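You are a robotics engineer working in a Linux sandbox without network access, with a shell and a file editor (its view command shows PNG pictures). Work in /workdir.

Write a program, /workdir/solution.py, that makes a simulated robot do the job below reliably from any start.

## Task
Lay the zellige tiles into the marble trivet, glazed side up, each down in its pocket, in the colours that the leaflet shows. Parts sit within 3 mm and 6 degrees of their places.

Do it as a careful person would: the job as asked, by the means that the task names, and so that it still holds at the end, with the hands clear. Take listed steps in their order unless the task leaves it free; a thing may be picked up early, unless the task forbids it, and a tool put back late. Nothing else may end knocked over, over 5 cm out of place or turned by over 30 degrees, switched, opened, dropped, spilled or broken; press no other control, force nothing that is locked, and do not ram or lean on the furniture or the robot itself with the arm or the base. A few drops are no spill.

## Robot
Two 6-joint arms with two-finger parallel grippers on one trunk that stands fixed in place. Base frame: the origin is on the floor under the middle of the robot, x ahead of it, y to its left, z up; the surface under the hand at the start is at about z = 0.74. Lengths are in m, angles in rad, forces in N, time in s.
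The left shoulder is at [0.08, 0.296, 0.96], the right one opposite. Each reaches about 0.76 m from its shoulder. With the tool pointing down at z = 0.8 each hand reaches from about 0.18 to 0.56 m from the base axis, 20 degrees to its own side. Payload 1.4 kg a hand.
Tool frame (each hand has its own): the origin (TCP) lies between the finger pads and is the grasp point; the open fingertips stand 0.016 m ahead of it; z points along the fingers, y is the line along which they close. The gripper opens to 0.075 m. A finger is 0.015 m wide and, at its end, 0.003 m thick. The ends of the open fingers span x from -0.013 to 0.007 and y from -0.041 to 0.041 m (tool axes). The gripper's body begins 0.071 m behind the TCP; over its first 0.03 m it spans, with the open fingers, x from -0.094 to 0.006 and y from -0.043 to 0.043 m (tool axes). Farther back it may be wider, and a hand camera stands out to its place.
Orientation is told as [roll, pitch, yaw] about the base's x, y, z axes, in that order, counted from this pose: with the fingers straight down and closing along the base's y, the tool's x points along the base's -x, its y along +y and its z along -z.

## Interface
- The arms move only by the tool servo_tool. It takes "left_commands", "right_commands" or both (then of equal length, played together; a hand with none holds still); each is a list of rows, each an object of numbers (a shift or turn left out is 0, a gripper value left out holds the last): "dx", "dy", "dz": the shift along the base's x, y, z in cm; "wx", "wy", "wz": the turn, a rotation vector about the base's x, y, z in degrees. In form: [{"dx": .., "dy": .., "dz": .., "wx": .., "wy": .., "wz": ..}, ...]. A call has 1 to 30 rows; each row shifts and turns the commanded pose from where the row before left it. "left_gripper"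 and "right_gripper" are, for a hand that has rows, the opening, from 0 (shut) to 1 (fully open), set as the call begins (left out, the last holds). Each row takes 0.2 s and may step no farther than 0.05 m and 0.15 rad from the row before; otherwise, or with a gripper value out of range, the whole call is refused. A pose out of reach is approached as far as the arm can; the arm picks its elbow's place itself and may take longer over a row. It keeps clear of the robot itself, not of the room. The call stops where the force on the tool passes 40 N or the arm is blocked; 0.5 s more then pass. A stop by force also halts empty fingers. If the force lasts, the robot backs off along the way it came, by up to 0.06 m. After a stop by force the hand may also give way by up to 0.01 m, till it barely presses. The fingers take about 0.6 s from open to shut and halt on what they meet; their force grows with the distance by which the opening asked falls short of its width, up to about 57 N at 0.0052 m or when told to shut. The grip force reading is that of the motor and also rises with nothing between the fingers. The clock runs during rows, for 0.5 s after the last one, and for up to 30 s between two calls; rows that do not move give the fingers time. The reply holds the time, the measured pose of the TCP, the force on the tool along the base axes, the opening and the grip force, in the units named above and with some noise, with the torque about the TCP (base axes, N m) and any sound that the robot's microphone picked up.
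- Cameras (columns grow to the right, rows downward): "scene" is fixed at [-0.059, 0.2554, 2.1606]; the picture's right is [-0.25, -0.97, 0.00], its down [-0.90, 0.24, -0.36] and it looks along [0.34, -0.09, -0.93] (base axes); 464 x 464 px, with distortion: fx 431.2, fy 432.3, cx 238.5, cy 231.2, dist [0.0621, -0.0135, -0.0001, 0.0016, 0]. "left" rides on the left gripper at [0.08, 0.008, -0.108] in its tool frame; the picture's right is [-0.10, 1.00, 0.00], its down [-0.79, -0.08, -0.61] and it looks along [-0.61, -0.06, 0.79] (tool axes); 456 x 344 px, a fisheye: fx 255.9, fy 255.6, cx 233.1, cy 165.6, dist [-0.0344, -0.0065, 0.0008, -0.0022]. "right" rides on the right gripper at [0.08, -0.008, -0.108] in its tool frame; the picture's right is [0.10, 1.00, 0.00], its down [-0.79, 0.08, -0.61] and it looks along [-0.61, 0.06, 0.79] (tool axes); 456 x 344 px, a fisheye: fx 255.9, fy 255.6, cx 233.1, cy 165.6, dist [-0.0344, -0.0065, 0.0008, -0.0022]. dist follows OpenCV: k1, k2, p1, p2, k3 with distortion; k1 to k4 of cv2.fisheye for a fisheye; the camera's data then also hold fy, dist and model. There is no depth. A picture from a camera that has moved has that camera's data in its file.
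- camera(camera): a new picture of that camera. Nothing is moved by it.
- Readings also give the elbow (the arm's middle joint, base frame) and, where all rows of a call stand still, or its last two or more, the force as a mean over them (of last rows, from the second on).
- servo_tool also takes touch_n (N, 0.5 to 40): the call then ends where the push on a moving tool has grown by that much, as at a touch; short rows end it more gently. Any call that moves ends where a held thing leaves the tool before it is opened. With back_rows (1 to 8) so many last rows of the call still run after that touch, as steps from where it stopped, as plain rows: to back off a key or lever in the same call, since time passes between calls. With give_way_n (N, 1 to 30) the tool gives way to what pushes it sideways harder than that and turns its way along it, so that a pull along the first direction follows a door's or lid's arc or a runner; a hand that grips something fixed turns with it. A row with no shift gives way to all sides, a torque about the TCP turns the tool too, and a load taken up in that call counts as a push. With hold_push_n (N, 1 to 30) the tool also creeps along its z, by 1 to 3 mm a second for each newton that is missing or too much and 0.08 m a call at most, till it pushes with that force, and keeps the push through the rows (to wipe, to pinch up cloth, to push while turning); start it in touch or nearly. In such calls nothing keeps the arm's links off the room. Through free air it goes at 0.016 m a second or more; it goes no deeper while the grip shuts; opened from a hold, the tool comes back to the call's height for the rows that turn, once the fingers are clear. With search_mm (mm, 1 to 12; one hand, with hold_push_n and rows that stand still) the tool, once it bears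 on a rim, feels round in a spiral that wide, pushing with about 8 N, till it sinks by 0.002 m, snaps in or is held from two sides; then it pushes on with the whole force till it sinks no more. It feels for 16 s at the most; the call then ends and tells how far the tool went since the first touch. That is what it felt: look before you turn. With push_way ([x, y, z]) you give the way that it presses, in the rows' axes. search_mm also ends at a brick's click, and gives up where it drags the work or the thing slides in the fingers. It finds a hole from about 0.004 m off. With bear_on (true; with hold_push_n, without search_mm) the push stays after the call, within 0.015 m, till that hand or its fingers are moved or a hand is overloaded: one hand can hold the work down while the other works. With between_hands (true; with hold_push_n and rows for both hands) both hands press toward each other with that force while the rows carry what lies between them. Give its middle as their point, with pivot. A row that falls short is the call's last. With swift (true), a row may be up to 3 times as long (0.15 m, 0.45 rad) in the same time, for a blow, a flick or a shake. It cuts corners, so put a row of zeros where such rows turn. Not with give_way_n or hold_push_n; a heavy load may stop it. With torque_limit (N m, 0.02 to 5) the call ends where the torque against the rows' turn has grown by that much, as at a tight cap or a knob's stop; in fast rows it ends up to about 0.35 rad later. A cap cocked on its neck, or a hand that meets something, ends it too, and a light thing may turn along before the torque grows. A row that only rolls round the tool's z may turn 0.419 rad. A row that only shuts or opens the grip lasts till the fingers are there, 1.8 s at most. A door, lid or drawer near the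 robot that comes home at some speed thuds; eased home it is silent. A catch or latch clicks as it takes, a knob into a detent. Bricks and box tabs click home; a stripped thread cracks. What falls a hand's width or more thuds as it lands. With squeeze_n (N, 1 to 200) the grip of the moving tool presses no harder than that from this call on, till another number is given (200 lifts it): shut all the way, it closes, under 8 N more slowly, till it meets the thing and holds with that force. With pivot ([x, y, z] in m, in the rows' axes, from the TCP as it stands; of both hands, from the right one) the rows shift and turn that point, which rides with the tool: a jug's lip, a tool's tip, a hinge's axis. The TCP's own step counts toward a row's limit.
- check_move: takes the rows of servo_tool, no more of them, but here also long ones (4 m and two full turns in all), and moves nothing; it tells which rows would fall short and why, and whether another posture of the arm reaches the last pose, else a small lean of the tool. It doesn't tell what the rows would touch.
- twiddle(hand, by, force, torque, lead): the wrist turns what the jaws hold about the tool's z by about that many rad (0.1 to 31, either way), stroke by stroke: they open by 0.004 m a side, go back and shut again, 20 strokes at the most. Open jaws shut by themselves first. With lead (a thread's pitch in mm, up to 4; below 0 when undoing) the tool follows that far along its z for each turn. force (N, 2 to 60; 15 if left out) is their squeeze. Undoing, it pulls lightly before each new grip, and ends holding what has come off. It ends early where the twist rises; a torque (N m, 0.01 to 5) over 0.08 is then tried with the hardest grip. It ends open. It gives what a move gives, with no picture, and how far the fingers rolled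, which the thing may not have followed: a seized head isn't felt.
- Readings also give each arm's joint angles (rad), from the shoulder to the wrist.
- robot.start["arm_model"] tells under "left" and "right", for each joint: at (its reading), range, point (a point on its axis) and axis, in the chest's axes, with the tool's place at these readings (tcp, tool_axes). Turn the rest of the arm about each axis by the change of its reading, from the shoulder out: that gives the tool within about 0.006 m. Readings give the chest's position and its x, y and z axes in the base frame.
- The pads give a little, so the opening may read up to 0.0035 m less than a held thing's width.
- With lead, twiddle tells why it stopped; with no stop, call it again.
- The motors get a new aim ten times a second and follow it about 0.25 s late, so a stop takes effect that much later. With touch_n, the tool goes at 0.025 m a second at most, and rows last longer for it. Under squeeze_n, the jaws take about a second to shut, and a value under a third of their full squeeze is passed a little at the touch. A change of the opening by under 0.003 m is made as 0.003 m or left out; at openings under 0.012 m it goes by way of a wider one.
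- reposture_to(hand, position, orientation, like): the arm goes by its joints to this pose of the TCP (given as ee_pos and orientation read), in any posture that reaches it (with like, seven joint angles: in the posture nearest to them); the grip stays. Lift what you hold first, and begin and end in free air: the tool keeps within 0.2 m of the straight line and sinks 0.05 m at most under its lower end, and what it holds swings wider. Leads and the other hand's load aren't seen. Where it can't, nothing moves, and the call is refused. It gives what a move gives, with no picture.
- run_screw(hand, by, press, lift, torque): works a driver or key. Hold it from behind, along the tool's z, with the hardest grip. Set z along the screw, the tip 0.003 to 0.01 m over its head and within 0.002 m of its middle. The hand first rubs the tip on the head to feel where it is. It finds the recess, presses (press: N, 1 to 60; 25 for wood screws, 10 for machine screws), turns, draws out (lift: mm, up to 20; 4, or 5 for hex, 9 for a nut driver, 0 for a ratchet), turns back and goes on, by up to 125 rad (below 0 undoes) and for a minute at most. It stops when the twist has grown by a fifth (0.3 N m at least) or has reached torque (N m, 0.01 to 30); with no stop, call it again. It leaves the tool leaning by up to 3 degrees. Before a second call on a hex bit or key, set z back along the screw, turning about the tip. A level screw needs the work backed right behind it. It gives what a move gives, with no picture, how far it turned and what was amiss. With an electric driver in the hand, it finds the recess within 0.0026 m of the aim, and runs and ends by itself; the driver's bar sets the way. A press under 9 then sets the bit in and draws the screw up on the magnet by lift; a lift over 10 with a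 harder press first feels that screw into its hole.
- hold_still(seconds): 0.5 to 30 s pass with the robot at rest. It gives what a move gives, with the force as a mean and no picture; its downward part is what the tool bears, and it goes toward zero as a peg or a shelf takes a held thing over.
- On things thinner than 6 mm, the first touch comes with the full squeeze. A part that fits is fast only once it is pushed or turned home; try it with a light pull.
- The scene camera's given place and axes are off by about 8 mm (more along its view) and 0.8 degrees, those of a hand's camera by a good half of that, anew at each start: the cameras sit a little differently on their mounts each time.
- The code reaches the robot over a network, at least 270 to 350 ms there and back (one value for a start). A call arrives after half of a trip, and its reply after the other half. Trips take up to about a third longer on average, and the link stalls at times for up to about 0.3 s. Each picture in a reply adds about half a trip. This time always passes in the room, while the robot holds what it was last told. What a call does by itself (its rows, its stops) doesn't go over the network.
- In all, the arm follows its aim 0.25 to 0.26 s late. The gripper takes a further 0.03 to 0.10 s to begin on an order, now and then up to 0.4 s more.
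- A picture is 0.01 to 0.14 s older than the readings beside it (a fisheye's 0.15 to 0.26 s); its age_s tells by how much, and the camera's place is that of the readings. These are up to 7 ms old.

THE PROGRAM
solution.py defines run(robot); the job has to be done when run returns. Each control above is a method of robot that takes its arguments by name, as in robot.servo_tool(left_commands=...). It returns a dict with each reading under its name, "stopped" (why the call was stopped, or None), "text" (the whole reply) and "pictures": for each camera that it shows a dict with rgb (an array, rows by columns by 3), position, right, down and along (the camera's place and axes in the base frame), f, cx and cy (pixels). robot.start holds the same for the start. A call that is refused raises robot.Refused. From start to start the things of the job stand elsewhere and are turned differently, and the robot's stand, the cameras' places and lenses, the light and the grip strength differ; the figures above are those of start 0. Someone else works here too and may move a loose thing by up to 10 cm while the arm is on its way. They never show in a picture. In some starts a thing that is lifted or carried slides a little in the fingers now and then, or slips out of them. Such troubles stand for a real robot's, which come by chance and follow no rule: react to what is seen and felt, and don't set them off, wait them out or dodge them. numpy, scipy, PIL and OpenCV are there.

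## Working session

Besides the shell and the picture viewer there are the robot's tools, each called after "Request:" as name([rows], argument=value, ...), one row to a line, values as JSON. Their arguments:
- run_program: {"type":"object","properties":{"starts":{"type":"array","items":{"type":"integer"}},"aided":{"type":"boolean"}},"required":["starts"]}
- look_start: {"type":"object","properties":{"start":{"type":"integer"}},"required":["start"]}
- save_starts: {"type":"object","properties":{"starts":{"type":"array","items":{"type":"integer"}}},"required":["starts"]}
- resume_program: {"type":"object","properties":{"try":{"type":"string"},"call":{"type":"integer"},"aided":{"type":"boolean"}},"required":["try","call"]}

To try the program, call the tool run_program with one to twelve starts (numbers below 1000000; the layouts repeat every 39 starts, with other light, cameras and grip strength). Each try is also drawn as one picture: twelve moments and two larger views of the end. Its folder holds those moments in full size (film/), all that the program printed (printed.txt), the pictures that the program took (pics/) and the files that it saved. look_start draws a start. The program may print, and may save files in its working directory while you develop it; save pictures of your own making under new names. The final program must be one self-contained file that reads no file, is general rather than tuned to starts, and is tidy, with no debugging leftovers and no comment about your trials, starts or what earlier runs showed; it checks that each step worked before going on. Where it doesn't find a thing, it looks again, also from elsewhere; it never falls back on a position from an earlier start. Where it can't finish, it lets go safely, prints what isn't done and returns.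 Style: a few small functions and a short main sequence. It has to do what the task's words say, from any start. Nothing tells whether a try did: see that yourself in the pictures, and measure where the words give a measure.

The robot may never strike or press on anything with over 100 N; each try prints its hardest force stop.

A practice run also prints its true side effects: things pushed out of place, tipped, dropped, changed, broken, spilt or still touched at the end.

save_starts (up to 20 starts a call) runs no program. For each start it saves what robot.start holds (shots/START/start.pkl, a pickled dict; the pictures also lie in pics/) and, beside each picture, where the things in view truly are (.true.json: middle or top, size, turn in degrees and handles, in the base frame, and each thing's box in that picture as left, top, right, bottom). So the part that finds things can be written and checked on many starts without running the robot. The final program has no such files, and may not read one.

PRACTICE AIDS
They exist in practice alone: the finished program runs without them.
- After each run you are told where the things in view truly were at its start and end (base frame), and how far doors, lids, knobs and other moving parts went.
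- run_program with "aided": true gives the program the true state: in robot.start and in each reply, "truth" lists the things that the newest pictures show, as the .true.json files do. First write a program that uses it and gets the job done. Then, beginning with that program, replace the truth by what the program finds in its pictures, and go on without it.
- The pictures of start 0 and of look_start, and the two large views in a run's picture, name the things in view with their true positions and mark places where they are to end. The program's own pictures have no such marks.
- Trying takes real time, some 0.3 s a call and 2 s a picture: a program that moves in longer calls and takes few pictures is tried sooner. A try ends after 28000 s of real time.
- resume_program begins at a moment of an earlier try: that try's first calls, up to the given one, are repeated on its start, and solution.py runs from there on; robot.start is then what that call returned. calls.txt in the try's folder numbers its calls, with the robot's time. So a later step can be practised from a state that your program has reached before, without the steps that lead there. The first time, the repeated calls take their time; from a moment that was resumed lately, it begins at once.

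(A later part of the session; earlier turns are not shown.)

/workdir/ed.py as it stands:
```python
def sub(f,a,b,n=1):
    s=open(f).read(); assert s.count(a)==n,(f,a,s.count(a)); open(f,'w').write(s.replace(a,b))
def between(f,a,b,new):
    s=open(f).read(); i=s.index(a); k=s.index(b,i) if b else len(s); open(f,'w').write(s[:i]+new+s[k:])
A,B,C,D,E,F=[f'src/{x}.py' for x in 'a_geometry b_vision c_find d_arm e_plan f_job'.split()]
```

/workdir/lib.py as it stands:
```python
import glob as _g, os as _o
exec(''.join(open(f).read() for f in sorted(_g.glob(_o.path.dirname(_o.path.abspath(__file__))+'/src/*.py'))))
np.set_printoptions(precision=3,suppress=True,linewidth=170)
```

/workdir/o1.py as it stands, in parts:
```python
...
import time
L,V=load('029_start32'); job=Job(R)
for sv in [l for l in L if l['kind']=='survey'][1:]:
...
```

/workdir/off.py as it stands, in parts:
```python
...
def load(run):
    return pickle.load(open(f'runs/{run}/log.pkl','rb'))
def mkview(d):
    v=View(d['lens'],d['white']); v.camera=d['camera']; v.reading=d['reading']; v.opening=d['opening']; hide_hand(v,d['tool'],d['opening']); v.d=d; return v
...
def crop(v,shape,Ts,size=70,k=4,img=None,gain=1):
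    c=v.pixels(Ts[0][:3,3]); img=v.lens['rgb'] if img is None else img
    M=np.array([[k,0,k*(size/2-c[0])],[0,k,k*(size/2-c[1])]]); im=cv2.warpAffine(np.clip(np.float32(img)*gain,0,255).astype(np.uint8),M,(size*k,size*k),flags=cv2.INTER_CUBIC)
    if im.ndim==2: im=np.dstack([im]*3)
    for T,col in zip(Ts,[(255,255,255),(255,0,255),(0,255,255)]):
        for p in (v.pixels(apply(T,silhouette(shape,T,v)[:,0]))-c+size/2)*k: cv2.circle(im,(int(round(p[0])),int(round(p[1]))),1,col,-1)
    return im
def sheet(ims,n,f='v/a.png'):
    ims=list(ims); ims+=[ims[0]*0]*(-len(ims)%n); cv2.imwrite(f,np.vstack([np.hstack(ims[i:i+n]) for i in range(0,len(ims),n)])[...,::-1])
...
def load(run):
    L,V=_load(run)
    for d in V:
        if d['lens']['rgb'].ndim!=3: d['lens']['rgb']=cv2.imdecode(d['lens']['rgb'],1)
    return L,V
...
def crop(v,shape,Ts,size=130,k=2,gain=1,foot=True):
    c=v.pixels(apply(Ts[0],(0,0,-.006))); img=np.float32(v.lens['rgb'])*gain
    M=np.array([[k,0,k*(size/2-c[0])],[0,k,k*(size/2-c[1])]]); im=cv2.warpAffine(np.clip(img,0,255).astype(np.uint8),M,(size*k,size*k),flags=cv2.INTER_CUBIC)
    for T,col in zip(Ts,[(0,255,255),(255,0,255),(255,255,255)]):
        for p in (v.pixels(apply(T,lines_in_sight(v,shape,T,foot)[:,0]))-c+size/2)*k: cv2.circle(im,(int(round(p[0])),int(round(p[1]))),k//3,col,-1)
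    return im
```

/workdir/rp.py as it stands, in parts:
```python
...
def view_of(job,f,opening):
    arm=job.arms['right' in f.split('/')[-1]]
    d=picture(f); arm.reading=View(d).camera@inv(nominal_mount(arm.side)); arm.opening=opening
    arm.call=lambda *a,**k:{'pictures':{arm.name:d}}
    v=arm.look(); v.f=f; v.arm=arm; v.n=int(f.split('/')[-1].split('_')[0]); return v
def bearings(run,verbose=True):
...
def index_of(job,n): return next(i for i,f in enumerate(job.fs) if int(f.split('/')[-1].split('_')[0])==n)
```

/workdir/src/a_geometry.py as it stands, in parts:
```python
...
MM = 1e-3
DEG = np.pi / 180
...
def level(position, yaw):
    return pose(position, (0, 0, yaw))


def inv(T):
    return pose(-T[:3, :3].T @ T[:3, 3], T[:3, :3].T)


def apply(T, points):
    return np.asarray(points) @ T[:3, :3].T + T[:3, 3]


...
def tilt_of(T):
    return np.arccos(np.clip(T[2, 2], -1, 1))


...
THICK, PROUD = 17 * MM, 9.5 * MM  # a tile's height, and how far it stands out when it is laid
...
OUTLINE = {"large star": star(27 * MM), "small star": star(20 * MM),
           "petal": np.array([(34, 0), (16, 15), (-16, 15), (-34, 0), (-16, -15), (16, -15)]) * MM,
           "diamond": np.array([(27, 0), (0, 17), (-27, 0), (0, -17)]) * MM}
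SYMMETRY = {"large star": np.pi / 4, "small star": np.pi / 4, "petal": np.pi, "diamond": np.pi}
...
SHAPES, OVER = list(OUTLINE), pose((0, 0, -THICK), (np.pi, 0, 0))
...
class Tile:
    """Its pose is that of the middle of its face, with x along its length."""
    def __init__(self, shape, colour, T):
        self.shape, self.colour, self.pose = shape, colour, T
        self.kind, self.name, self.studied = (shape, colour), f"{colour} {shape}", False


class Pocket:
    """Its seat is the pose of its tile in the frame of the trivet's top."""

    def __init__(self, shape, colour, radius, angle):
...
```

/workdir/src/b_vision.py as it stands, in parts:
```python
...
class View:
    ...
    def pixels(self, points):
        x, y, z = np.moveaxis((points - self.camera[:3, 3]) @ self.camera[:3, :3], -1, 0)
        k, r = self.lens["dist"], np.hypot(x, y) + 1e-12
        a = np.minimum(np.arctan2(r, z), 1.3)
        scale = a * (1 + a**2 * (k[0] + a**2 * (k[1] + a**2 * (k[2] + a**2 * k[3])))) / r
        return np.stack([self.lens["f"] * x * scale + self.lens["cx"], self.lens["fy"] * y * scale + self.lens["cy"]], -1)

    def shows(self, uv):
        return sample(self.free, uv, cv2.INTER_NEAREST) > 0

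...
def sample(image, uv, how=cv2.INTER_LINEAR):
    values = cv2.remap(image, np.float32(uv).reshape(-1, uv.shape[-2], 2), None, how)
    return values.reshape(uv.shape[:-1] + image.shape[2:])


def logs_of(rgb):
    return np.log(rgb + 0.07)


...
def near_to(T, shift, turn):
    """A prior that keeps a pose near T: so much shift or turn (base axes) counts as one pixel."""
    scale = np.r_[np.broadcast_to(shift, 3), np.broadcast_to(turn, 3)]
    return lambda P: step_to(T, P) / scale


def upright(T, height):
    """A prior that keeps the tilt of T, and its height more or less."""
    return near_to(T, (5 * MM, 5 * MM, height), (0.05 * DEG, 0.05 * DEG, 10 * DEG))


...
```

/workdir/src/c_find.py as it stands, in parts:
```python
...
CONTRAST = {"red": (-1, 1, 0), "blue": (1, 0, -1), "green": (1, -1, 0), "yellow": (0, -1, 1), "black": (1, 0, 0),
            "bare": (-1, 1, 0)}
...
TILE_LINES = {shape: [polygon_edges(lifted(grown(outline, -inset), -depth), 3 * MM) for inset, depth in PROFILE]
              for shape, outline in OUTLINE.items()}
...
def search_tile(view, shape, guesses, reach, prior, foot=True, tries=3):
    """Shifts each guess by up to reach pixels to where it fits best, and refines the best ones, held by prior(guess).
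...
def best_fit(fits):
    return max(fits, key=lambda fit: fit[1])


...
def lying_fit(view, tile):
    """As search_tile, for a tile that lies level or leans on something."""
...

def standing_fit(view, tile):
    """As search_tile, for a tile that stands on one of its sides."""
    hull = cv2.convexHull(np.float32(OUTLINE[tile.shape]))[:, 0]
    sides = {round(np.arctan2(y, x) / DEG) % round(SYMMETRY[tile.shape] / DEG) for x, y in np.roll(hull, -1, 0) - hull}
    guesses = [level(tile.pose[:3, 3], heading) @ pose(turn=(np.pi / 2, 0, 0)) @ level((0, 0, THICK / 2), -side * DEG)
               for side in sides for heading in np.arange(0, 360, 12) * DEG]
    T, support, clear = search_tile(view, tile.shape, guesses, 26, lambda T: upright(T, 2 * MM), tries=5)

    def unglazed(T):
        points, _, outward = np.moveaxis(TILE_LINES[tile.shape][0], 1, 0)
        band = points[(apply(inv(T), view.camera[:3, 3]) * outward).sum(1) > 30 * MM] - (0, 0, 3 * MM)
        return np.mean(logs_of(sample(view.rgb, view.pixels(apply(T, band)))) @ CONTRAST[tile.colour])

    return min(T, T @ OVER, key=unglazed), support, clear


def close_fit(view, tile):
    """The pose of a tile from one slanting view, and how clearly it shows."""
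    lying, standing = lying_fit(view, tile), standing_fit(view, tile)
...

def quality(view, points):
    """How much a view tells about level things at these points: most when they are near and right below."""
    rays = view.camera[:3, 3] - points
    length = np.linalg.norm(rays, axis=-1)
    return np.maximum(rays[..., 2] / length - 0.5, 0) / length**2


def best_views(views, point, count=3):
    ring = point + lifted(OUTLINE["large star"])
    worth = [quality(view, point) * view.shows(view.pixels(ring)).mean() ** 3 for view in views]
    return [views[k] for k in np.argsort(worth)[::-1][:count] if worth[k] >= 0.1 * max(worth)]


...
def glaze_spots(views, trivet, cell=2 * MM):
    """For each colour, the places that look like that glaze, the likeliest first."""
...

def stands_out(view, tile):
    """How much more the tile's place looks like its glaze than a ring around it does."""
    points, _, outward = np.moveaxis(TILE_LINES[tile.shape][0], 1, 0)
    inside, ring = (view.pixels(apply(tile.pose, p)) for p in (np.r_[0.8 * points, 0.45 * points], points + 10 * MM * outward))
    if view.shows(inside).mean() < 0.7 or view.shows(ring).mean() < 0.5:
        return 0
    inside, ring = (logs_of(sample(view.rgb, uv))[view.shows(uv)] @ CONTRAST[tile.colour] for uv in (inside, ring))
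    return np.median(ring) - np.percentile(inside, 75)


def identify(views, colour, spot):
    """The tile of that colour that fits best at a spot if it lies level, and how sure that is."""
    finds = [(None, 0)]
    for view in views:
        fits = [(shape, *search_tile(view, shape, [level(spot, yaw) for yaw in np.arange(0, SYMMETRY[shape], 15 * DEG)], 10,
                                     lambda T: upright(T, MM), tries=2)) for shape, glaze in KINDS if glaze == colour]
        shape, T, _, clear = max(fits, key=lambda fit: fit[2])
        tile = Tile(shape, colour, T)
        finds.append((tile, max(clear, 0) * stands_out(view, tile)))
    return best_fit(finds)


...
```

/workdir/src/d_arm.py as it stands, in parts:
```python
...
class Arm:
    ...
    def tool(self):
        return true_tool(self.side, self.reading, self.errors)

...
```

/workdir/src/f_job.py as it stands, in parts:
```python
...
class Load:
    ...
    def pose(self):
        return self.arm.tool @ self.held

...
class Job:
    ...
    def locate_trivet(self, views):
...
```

View /workdir/v/b.png

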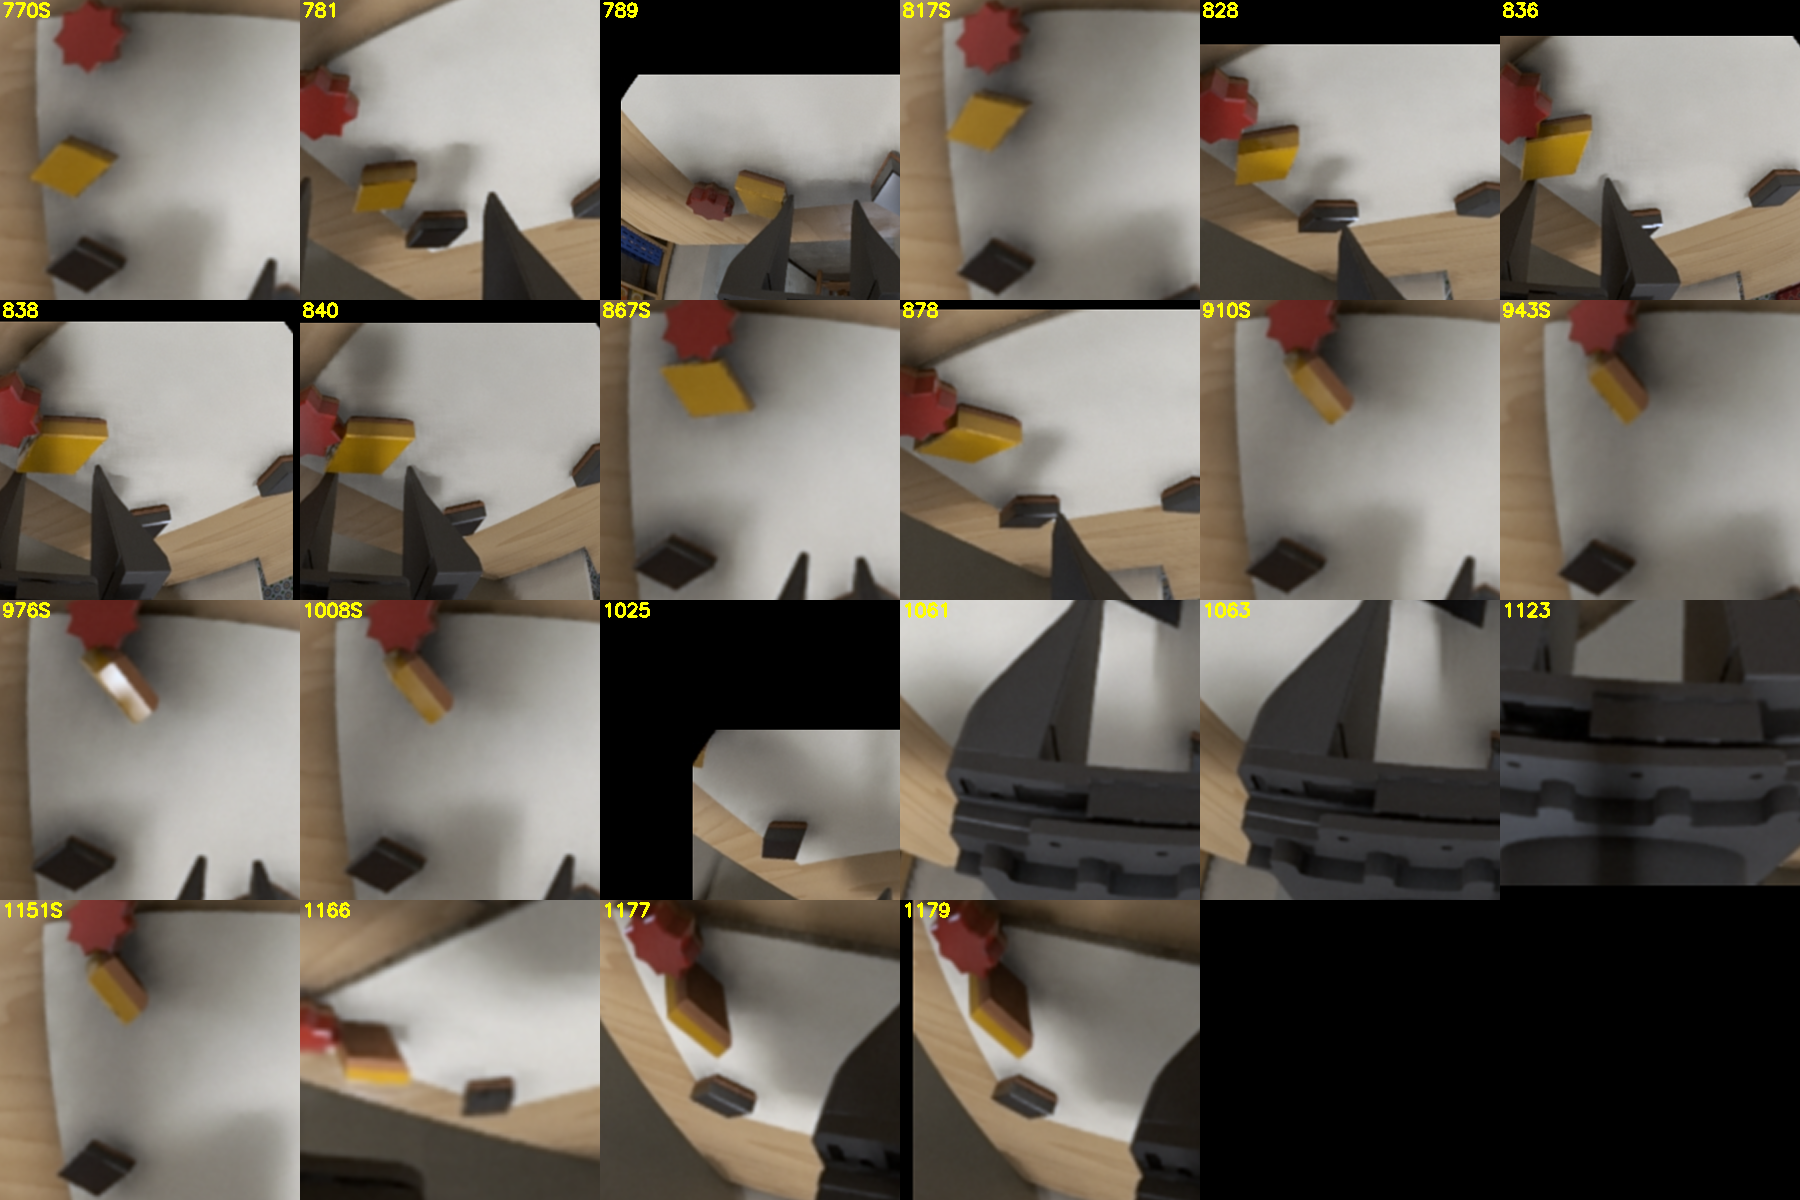

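```bash
cd /workdir; cat > z6.py <<'E'
# data set of surveys with a standing tile, and the close views after them
from rp import *
import pickle
def pack(v): return dict(lens=v.lens,camera=v.camera,tool=v.arm.tool.copy(),opening=v.opening,white=v.arm.white,reading=v.reading,n=v.n)
cases=[]
for run,near,kind,ns in [('037_start132',(.415,-.26),('petal','green'),[604,641,677,713,746,779,936,1145]),('037_start145',(.40,-.54),('diamond','yellow'),[895,928,960,993,1136,1277,1421]),
                         ('037_start118',(.52,.29),('petal','blue'),[261,342,384,426]),('037_start154',None,('diamond','yellow'),[386,550])]:
    job=bearings(run,False)
    for n in ns:
        i=index_of(job,n); S=[pack(view_of(job,f,.014)) for f in job.fs[i:i+12]]
        views=[mkview(d) for d in S]
        for p in job.pockets: p.filled=False
        try: job.locate_trivet(best_views(views,job.trivet[:3,3]))
        except Trouble: pass
        cases.append(dict(run=run,n=n,near=near,kind=kind,views=S,trivet=job.trivet,close=[pack(view_of(job,f,.075)) for f in job.fs[i+12:i+14]]))
for run,vi,kind in [('027_start37',104,('diamond','yellow')),('029_start32',234,('petal','green')),('031_start15',81,('petal','green')),('031_start15',193,('petal','green')),('031_start15',257,('petal','green'))]:
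    L,V=load(run); s=[l for l in L if l['kind']=='survey' and l['views'][0]<vi][-1]; st=[l for l in L if l['kind']=='study' and l['view']==vi][0]
    cases.append(dict(run=run,n=vi,near=tuple(st['T'][:2,3]),kind=kind,views=[V[i] for i in s['views']],trivet=s['trivet'],close=[dict(V[vi],n=vi)]))
pickle.dump(cases,open('standing.pkl','wb'))
ims=[]
for c in cases:
    views=[mkview(d) for d in c['views']]
    if c['near'] is None:
        print(c['n'],glaze_spots(views,c['trivet'])['yellow']*1e3); continue
    p=np.array(c['near']+(.76,)); v=best_views(views,p)[0]
    im=crop(v,'petal',[pose(p)],130,2,200/v.d['white']); cv2.putText(im,f"{c['run'][-3:]} {c['n']}",(2,16),0,.6,(255,255,0),2); ims.append(im)
sheet(ims,7)
E
python3 z6.py
```

```text
386 [[ 546.  392.  760.]
 [ 462. -244.  760.]
 [ 460. -446.  760.]
 [ 348.  278.  760.]]
550 [[ 546.  394.  760.]
 [ 460. -446.  760.]
 [ 396. -288.  760.]
 [ 362.  280.  760.]]
```

View /workdir/v/a.png

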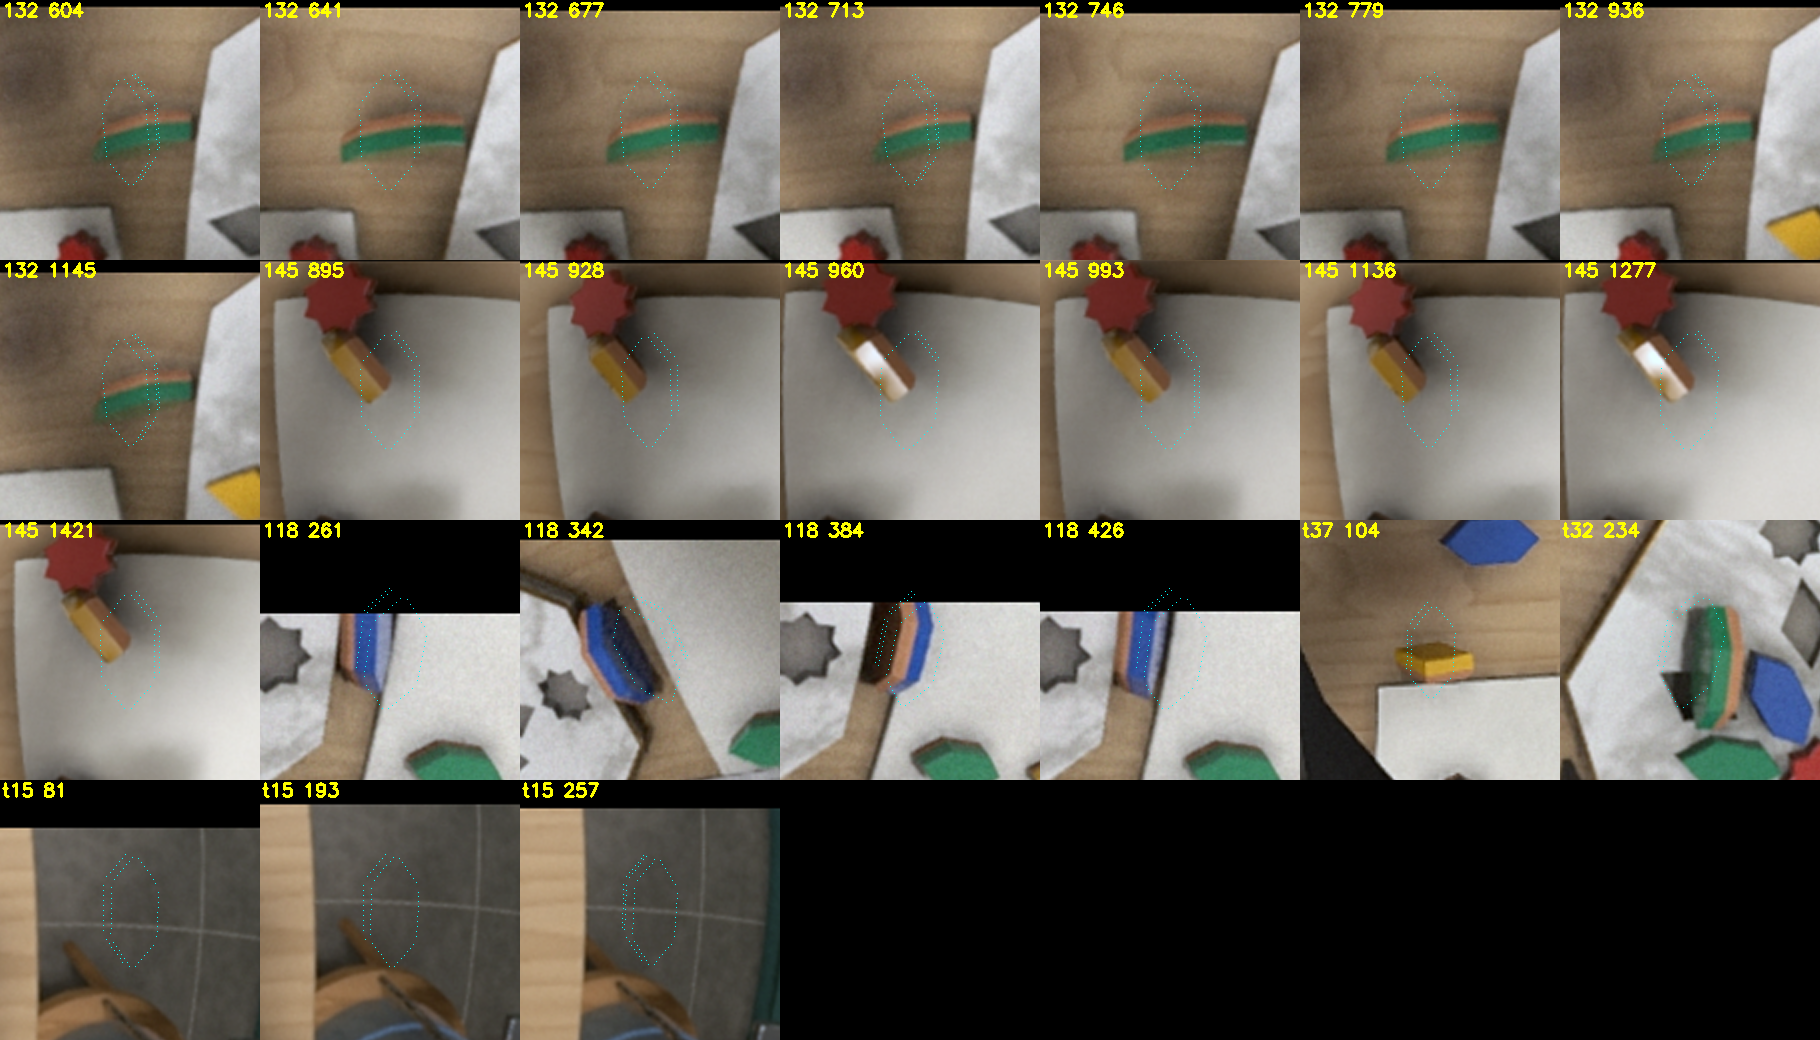

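```bash
cd /workdir; python3 - <<'E'
from ed import *
between(C,'def standing_fit','def quality','''def standing_fit(view, tile):
    """As search_tile, for a tile that stands on one of its sides."""
    hull = cv2.convexHull(np.float32(OUTLINE[tile.shape]))[:, 0]
    sides = {round(np.arctan2(y, x) / DEG) % round(SYMMETRY[tile.shape] / DEG) for x, y in np.roll(hull, -1, 0) - hull}
    guesses = [level(tile.pose[:3, 3], heading) @ pose(turn=(np.pi / 2, 0, 0)) @ level((0, 0, THICK / 2), -side * DEG)
               for side in sides for heading in np.arange(0, 360, 12) * DEG]
    guesses = [T for T in guesses]
    T, support, clear = search_tile(view, tile.shape, guesses, 26, lambda T: upright(T, 2 * MM), tries=5)
    return max(T, T @ OVER, key=lambda T: stands_out(view, Tile(*tile.kind, T))), support, clear


def close_fit(view, tile):
    """The pose of a tile from one slanting view, and how clearly it shows."""
    lying, standing = lying_fit(view, tile), standing_fit(view, tile)
    return (standing if standing[1] > 1.3 * lying[1] and standing[2] > 0.6 else lying)[::2]


''')
between(C,'def stands_out','def identify','''def stands_out(view, tile):
    """How much more the tile's face, or the glaze on its upper side if it stands, looks like that glaze than a ring around."""
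    points, _, outward = np.moveaxis(TILE_LINES[tile.shape][0], 1, 0)
    inside, ring = np.r_[0.8 * points, 0.45 * points], points + 10 * MM * outward
    if tile.stands:
        rays = apply(inv(tile.pose), view.camera[:3, 3]) - points
        seen = points[(rays * outward).sum(1) > 0.3 * np.linalg.norm(rays, axis=1)]
        inside = np.r_[seen - (0, 0, 3 * MM), seen - (0, 0, 6 * MM), np.zeros((1, 3))]
        ring = np.r_[ring + (0, 0, 10 * MM), ring - (0, 0, THICK + 10 * MM)]
    inside, ring = (view.pixels(apply(tile.pose, p)) for p in (inside, ring))
    if view.shows(inside).mean() < 0.7 or view.shows(ring).mean() < 0.5:
        return 0
    inside, ring = (logs_of(sample(view.rgb, uv))[view.shows(uv)] @ CONTRAST[tile.colour] for uv in (inside, ring))
    return np.median(ring) - np.percentile(inside, 75)


''')
sub(A,'''        self.kind, self.name, self.studied = (shape, colour), f"{colour} {shape}", False
''','''        self.kind, self.name, self.studied = (shape, colour), f"{colour} {shape}", False

    @property
    def stands(self):
        return tilt_of(self.pose) > 60 * DEG
''')
E
cat > z7.py <<'E'
from off import *
import time
from multiprocessing import Pool
cases=pickle.load(open('standing.pkl','rb'))
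def f(c):
    out=[];ims=[]
    if c['near'] is None:
        if c['n']!=550: return out,ims
        c['near']=(.396,-.288)
    views=[mkview(d) for d in c['views']]; shape,colour=c['kind']
    spots=[s for s in glaze_spots(views,c['trivet'])[colour] if np.hypot(*(s[:2]-c['near']))<.04]
    out.append(f"{c['run'][-3:]} {c['n']} spots {len(spots)}")
    for s in spots[:1]:
        for v in best_views(views,s):
            t0=time.time()
            l=search_tile(v,shape,[level(s,yaw) for yaw in np.arange(0,SYMMETRY[shape],15*DEG)],10,lambda T:upright(T,MM),tries=2)
            t1=time.time(); st=standing_fit(v,Tile(shape,colour,pose(s))); t2=time.time()
            out[-1]+=f" | L {l[1]:.0f} {l[2]:.2f} {stands_out(v,Tile(shape,colour,l[0])):.2f} S {st[1]:.0f} {st[2]:.2f} {stands_out(v,Tile(shape,colour,st[0])):.2f} n{np.arctan2(st[0][1,2],st[0][0,2])/DEG:.0f}"
            im=crop(v,shape,[st[0]],80,3,200/v.d['white']); cv2.putText(im,f"{c['run'][-3:]} {c['n']}",(2,16),0,.6,(255,255,0),2); ims.append(im)
        out[-1]+=f' {t1-t0:.2f}s {t2-t1:.2f}s'
    return out,ims
with Pool(4) as p: R=p.map(f,cases)
for o,_ in R:
    for l in o: print(l)
sheet([im for _,ims in R for im in ims[:2]][::1][:40],8)
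E
nproc; python3 z7.py
```

```text
2
132 604 spots 1 | L -1 0.30 -0.00 S 51 0.57 0.69 n-176 | L 17 0.41 -0.08 S 52 0.61 0.56 n13 | L 27 0.51 -0.13 S 49 0.63 0.56 n6 0.04s 0.34s
132 641 spots 1 | L 15 0.40 -0.02 S 67 0.60 0.26 n-180 | L 20 0.46 -0.11 S 45 0.62 0.63 n17 | L 42 0.60 -0.12 S 40 0.58 -0.02 n26 0.06s 0.28s
132 677 spots 1 | L 12 0.37 0.02 S 51 0.53 0.14 n9 | L 17 0.42 -0.11 S 42 0.57 0.58 n17 | L 22 0.46 -0.13 S 51 0.61 0.25 n-2 0.04s 0.32s
132 713 spots 1 | L 8 0.35 -0.02 S 60 0.62 0.63 n-175 | L 20 0.43 -0.12 S 52 0.61 0.54 n13 | L 23 0.48 -0.11 S 45 0.60 0.53 n7 0.03s 0.26s
132 746 spots 1 | L 12 0.37 0.01 S 70 0.62 0.21 n-178 | L 25 0.47 -0.10 S 39 0.58 0.65 n10 | L 38 0.60 -0.09 S 44 0.59 -0.16 n24 0.02s 0.12s
132 779 spots 1 | L 9 0.35 0.03 S 56 0.57 0.11 n5 | L 21 0.45 -0.12 S 48 0.62 0.63 n14 | L 18 0.43 -0.13 S 46 0.58 0.52 n-7 0.02s 0.12s
132 936 spots 1 | L 7 0.34 -0.01 S 63 0.63 0.16 n17 | L 17 0.41 -0.12 S 55 0.62 0.58 n15 | L 31 0.51 -0.12 S 43 0.56 0.15 n-5 0.06s 0.22s
132 1145 spots 1 | L 6 0.34 -0.01 S 54 0.58 0.18 n15 | L 12 0.38 0.00 S 51 0.60 0.57 n13 | L 27 0.50 -0.10 S 46 0.61 0.53 n7 0.06s 0.40s
145 895 spots 1 | L 2 0.32 0.08 S 36 0.54 0.43 n-53 | L 20 0.46 -0.01 S 43 0.60 0.01 n-84 0.04s 0.26s
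145 928 spots 1 | L 28 0.48 0.02 S 37 0.55 0.76 n-53 | L 28 0.54 -0.02 S 41 0.59 0.06 n113 0.02s 0.17s
145 960 spots 1 | L -4 0.27 -0.02 S 20 0.45 -0.03 n78 | L 2 0.32 0.02 S 8 0.39 -0.17 n-84 0.05s 0.16s
145 993 spots 1 | L 1 0.30 0.10 S 42 0.58 0.47 n-53 | L 10 0.38 -0.03 S 41 0.59 0.00 n-91 0.04s 0.35s
145 1136 spots 1 | L 34 0.49 0.14 S 34 0.54 0.73 n-52 | L 25 0.51 -0.01 S 41 0.59 0.06 n112 0.06s 0.27s
145 1277 spots 1 | L 2 0.31 -0.01 S 30 0.52 -0.01 n87 | L -3 0.28 0.21 S 2 0.34 0.00 n78 0.04s 0.12s
145 1421 spots 1 | L 0 0.30 0.04 S 32 0.51 0.42 n-54 | L 19 0.46 -0.01 S 42 0.61 -0.01 n-84 0.05s 0.30s
118 261 spots 1 | L 29 0.47 0.17 S 73 0.73 0.77 n-85 | L 54 0.60 1.06 S 49 0.56 1.10 n87 | L 53 0.64 1.15 S 40 0.53 1.13 n145 0.04s 0.27s
118 342 spots 1 | L 63 0.59 0.53 S 99 0.78 0.93 n91 | L 55 0.60 0.21 S 84 0.76 0.94 n95 | L 15 0.39 -0.01 S 54 0.61 0.74 n94 0.02s 0.13s
118 384 spots 1 | L 48 0.56 0.28 S 105 0.79 0.74 n86 | L 42 0.58 -0.66 S 99 0.87 0.80 n90 | L 43 0.58 -0.04 S 87 0.80 0.78 n88 0.05s 0.28s
118 426 spots 1 | L 24 0.45 -0.00 S 72 0.70 0.76 n-96 | L 32 0.48 1.10 S 50 0.57 1.14 n83 | L 50 0.61 0.83 S 35 0.58 0.81 n144 0.02s 0.31s
154 550 spots 1 | L 88 0.94 0.88 S 15 0.46 -0.01 n-25 | L 70 0.87 0.95 S 34 0.51 -0.16 n176 | L 74 0.88 0.82 S 37 0.58 0.86 n-158 0.04s 0.17s
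t37 104 spots 1 | L 21 0.46 0.61 S 76 0.81 0.69 n-175 | L 13 0.41 0.05 S 39 0.74 0.06 n-178 | L 10 0.38 0.08 S 36 0.68 0.70 n180 0.02s 0.08s
t32 234 spots 2 | L 31 0.47 0.16 S 105 0.76 0.61 n-81 | L 51 0.54 -0.34 S 129 0.92 0.38 n-80 | L 34 0.54 -0.34 S 92 0.87 0.48 n-81 0.04s 0.28s
t15 81 spots 0
t15 193 spots 0
t15 257 spots 0
```

View /workdir/v/a.png

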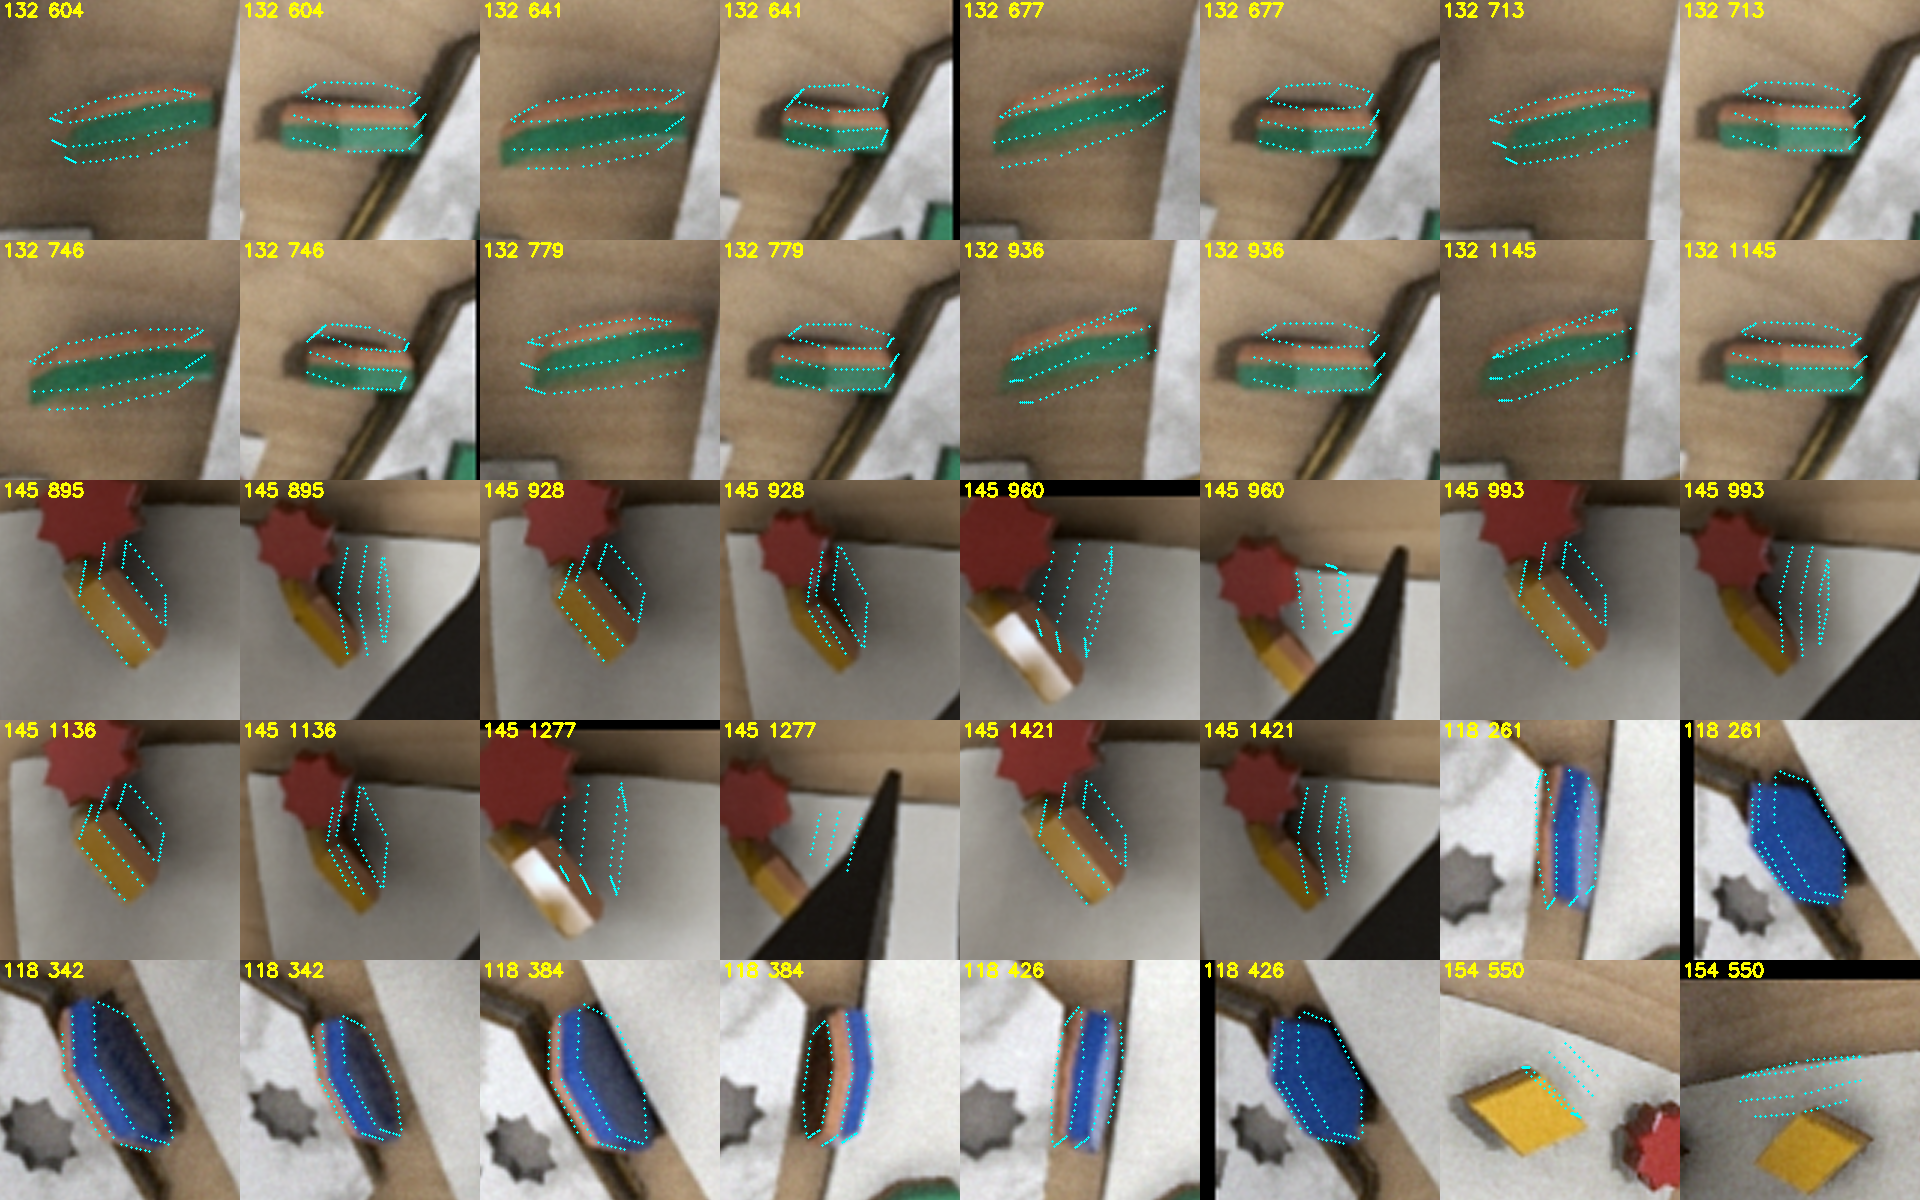

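```bash
cd /workdir; python3 - <<'E'
from ed import *
between(C,'def standing_fit','def close_fit','''def standing_fit(view, tile):
    """As search_tile, for a tile that stands on one of its sides, or on the slope of its foot."""
    hull = cv2.convexHull(np.float32(OUTLINE[tile.shape]))[:, 0]
    sides = {round(np.arctan2(y, x) / DEG) % round(SYMMETRY[tile.shape] / DEG) for x, y in np.roll(hull, -1, 0) - hull}
    fits = []
    for tilt, headings in itertools.product((55, 90), np.arange(0, 360, 12).reshape(3, -1)):
        guesses = [level(tile.pose[:3, 3], heading * DEG) @ pose(turn=(tilt * DEG, 0, 0)) @ level((0, 0, THICK / 2), -side * DEG)
                   for side in sides for heading in headings]
        T, support, clear = search_tile(view, tile.shape, guesses, 26, lambda T: near_to(T, (5 * MM, 5 * MM, 2 * MM), 4 * DEG), tries=2)
        fits.append((T, support * (stands_out(view, Tile(*tile.kind, T)) > 0.15), clear))
    return best_fit(fits)


''')
sub(A,'tilt_of(self.pose) > 60 * DEG','tilt_of(self.pose) > 45 * DEG')
E
sed -i 's|n{np.arctan2(st\[0\]\[1,2\],st\[0\]\[0,2\])/DEG:.0f}"|n{np.arctan2(st[0][1,2],st[0][0,2])/DEG:.0f} t{tilt_of(st[0])/DEG:.0f}"|; s/Pool(4)/Pool(2)/' z7.py; python3 z7.py
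```

```text
132 604 spots 1 | L -1 0.30 -0.00 S 72 0.67 0.76 n10 t62 | L 17 0.41 -0.08 S 87 0.75 0.46 n9 t64 | L 27 0.51 -0.13 S 53 0.82 0.55 n11 t60 0.02s 0.25s
132 641 spots 1 | L 15 0.40 -0.02 S 76 0.63 0.70 n8 t59 | L 20 0.46 -0.11 S 58 0.76 0.64 n10 t77 | L 42 0.60 -0.12 S 44 0.64 0.23 n6 t82 0.02s 0.25s
132 677 spots 1 | L 12 0.37 0.02 S 68 0.62 0.63 n10 t61 | L 17 0.42 -0.11 S 39 0.57 0.46 n5 t83 | L 22 0.46 -0.13 S 50 0.61 0.49 n-4 t89 0.02s 0.28s
132 713 spots 1 | L 8 0.35 -0.02 S 64 0.63 0.75 n11 t61 | L 20 0.43 -0.12 S 90 0.77 0.44 n8 t65 | L 23 0.48 -0.11 S 46 0.60 0.32 n6 t90 0.02s 0.27s
132 746 spots 1 | L 12 0.37 0.01 S 109 0.77 0.71 n11 t62 | L 25 0.47 -0.10 S 56 0.71 0.65 n12 t78 | L 38 0.60 -0.09 S 51 0.70 0.23 n7 t81 0.02s 0.26s
132 779 spots 1 | L 9 0.35 0.03 S 77 0.66 0.64 n10 t62 | L 21 0.45 -0.12 S 80 0.82 0.64 n10 t63 | L 18 0.43 -0.13 S 54 0.84 0.59 n8 t56 0.02s 0.24s
132 936 spots 1 | L 7 0.34 -0.01 S 78 0.72 0.76 n11 t64 | L 17 0.41 -0.12 S 89 0.77 0.49 n8 t65 | L 31 0.51 -0.12 S 54 0.88 0.51 n10 t57 0.02s 0.26s
132 1145 spots 1 | L 6 0.34 -0.01 S 69 0.68 0.73 n-172 t100 | L 12 0.38 0.00 S 93 0.83 0.58 n10 t64 | L 27 0.50 -0.10 S 50 0.64 0.47 n6 t86 0.02s 0.24s
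145 895 spots 1 | L 2 0.32 0.08 S 72 0.80 0.38 n-53 t64 | L 20 0.46 -0.01 S 48 0.81 1.06 n-52 t57 0.02s 0.19s
145 928 spots 1 | L 28 0.48 0.02 S 64 0.80 0.77 n-51 t61 | L 28 0.54 -0.02 S 34 0.81 0.72 n-58 t56 0.02s 0.19s
145 960 spots 1 | L -4 0.27 -0.02 S 25 0.44 0.16 n127 t52 | L 2 0.32 0.02 S 39 0.61 0.29 n-60 t61 0.02s 0.16s
145 993 spots 1 | L 1 0.30 0.10 S 68 0.77 0.39 n-53 t64 | L 10 0.38 -0.03 S 58 0.75 0.83 n-54 t57 0.02s 0.17s
145 1136 spots 1 | L 34 0.49 0.14 S 61 0.78 0.73 n-52 t61 | L 25 0.51 -0.01 S 31 0.77 0.58 n-59 t56 0.02s 0.19s
145 1277 spots 1 | L 2 0.31 -0.01 S 28 0.45 0.17 n128 t52 | L -3 0.28 0.21 S 36 0.59 0.53 n-58 t61 0.02s 0.16s
145 1421 spots 1 | L 0 0.30 0.04 S 68 0.77 0.33 n-53 t63 | L 19 0.46 -0.01 S 57 0.74 0.66 n-53 t57 0.02s 0.18s
118 261 spots 1 | L 29 0.47 0.17 S 97 0.87 1.09 n98 t51 | L 54 0.60 1.06 S 69 0.83 1.10 n92 t55 | L 53 0.64 1.15 S 66 0.81 0.55 n93 t53 0.02s 0.23s
118 342 spots 1 | L 63 0.59 0.53 S 99 0.77 0.68 n96 t93 | L 55 0.60 0.21 S 86 0.83 0.98 n92 t94 | L 15 0.39 -0.01 S 56 0.63 0.74 n93 t90 0.02s 0.24s
118 384 spots 1 | L 48 0.56 0.28 S 102 0.82 0.55 n88 t97 | L 42 0.58 -0.66 S 95 0.80 0.82 n87 t96 | L 43 0.58 -0.04 S 0 0.75 -0.58 n-88 t53 0.02s 0.22s
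118 426 spots 1 | L 24 0.45 -0.00 S 98 0.87 1.10 n93 t49 | L 32 0.48 1.10 S 68 0.83 1.20 n90 t55 | L 50 0.61 0.83 S 66 0.74 0.54 n85 t52 0.02s 0.22s
154 550 spots 1 | L 88 0.94 0.88 S 26 0.49 0.82 n-41 t55 | L 70 0.87 0.95 S 46 0.58 0.40 n149 t54 | L 74 0.88 0.82 S 62 0.82 0.91 n-148 t53 0.02s 0.15s
t37 104 spots 1 | L 21 0.46 0.61 S 76 0.82 0.70 n-175 t91 | L 13 0.41 0.05 S 0 0.39 -0.00 n20 t55 | L 10 0.38 0.08 S 33 0.71 0.74 n-178 t92 0.02s 0.16s
t32 234 spots 2 | L 31 0.47 0.16 S 105 0.76 0.62 n-81 t90 | L 51 0.54 -0.34 S 131 0.89 0.40 n-83 t94 | L 34 0.54 -0.34 S 88 0.82 0.53 n-79 t95 0.02s 0.23s
t15 81 spots 0
t15 193 spots 0
t15 257 spots 0
```

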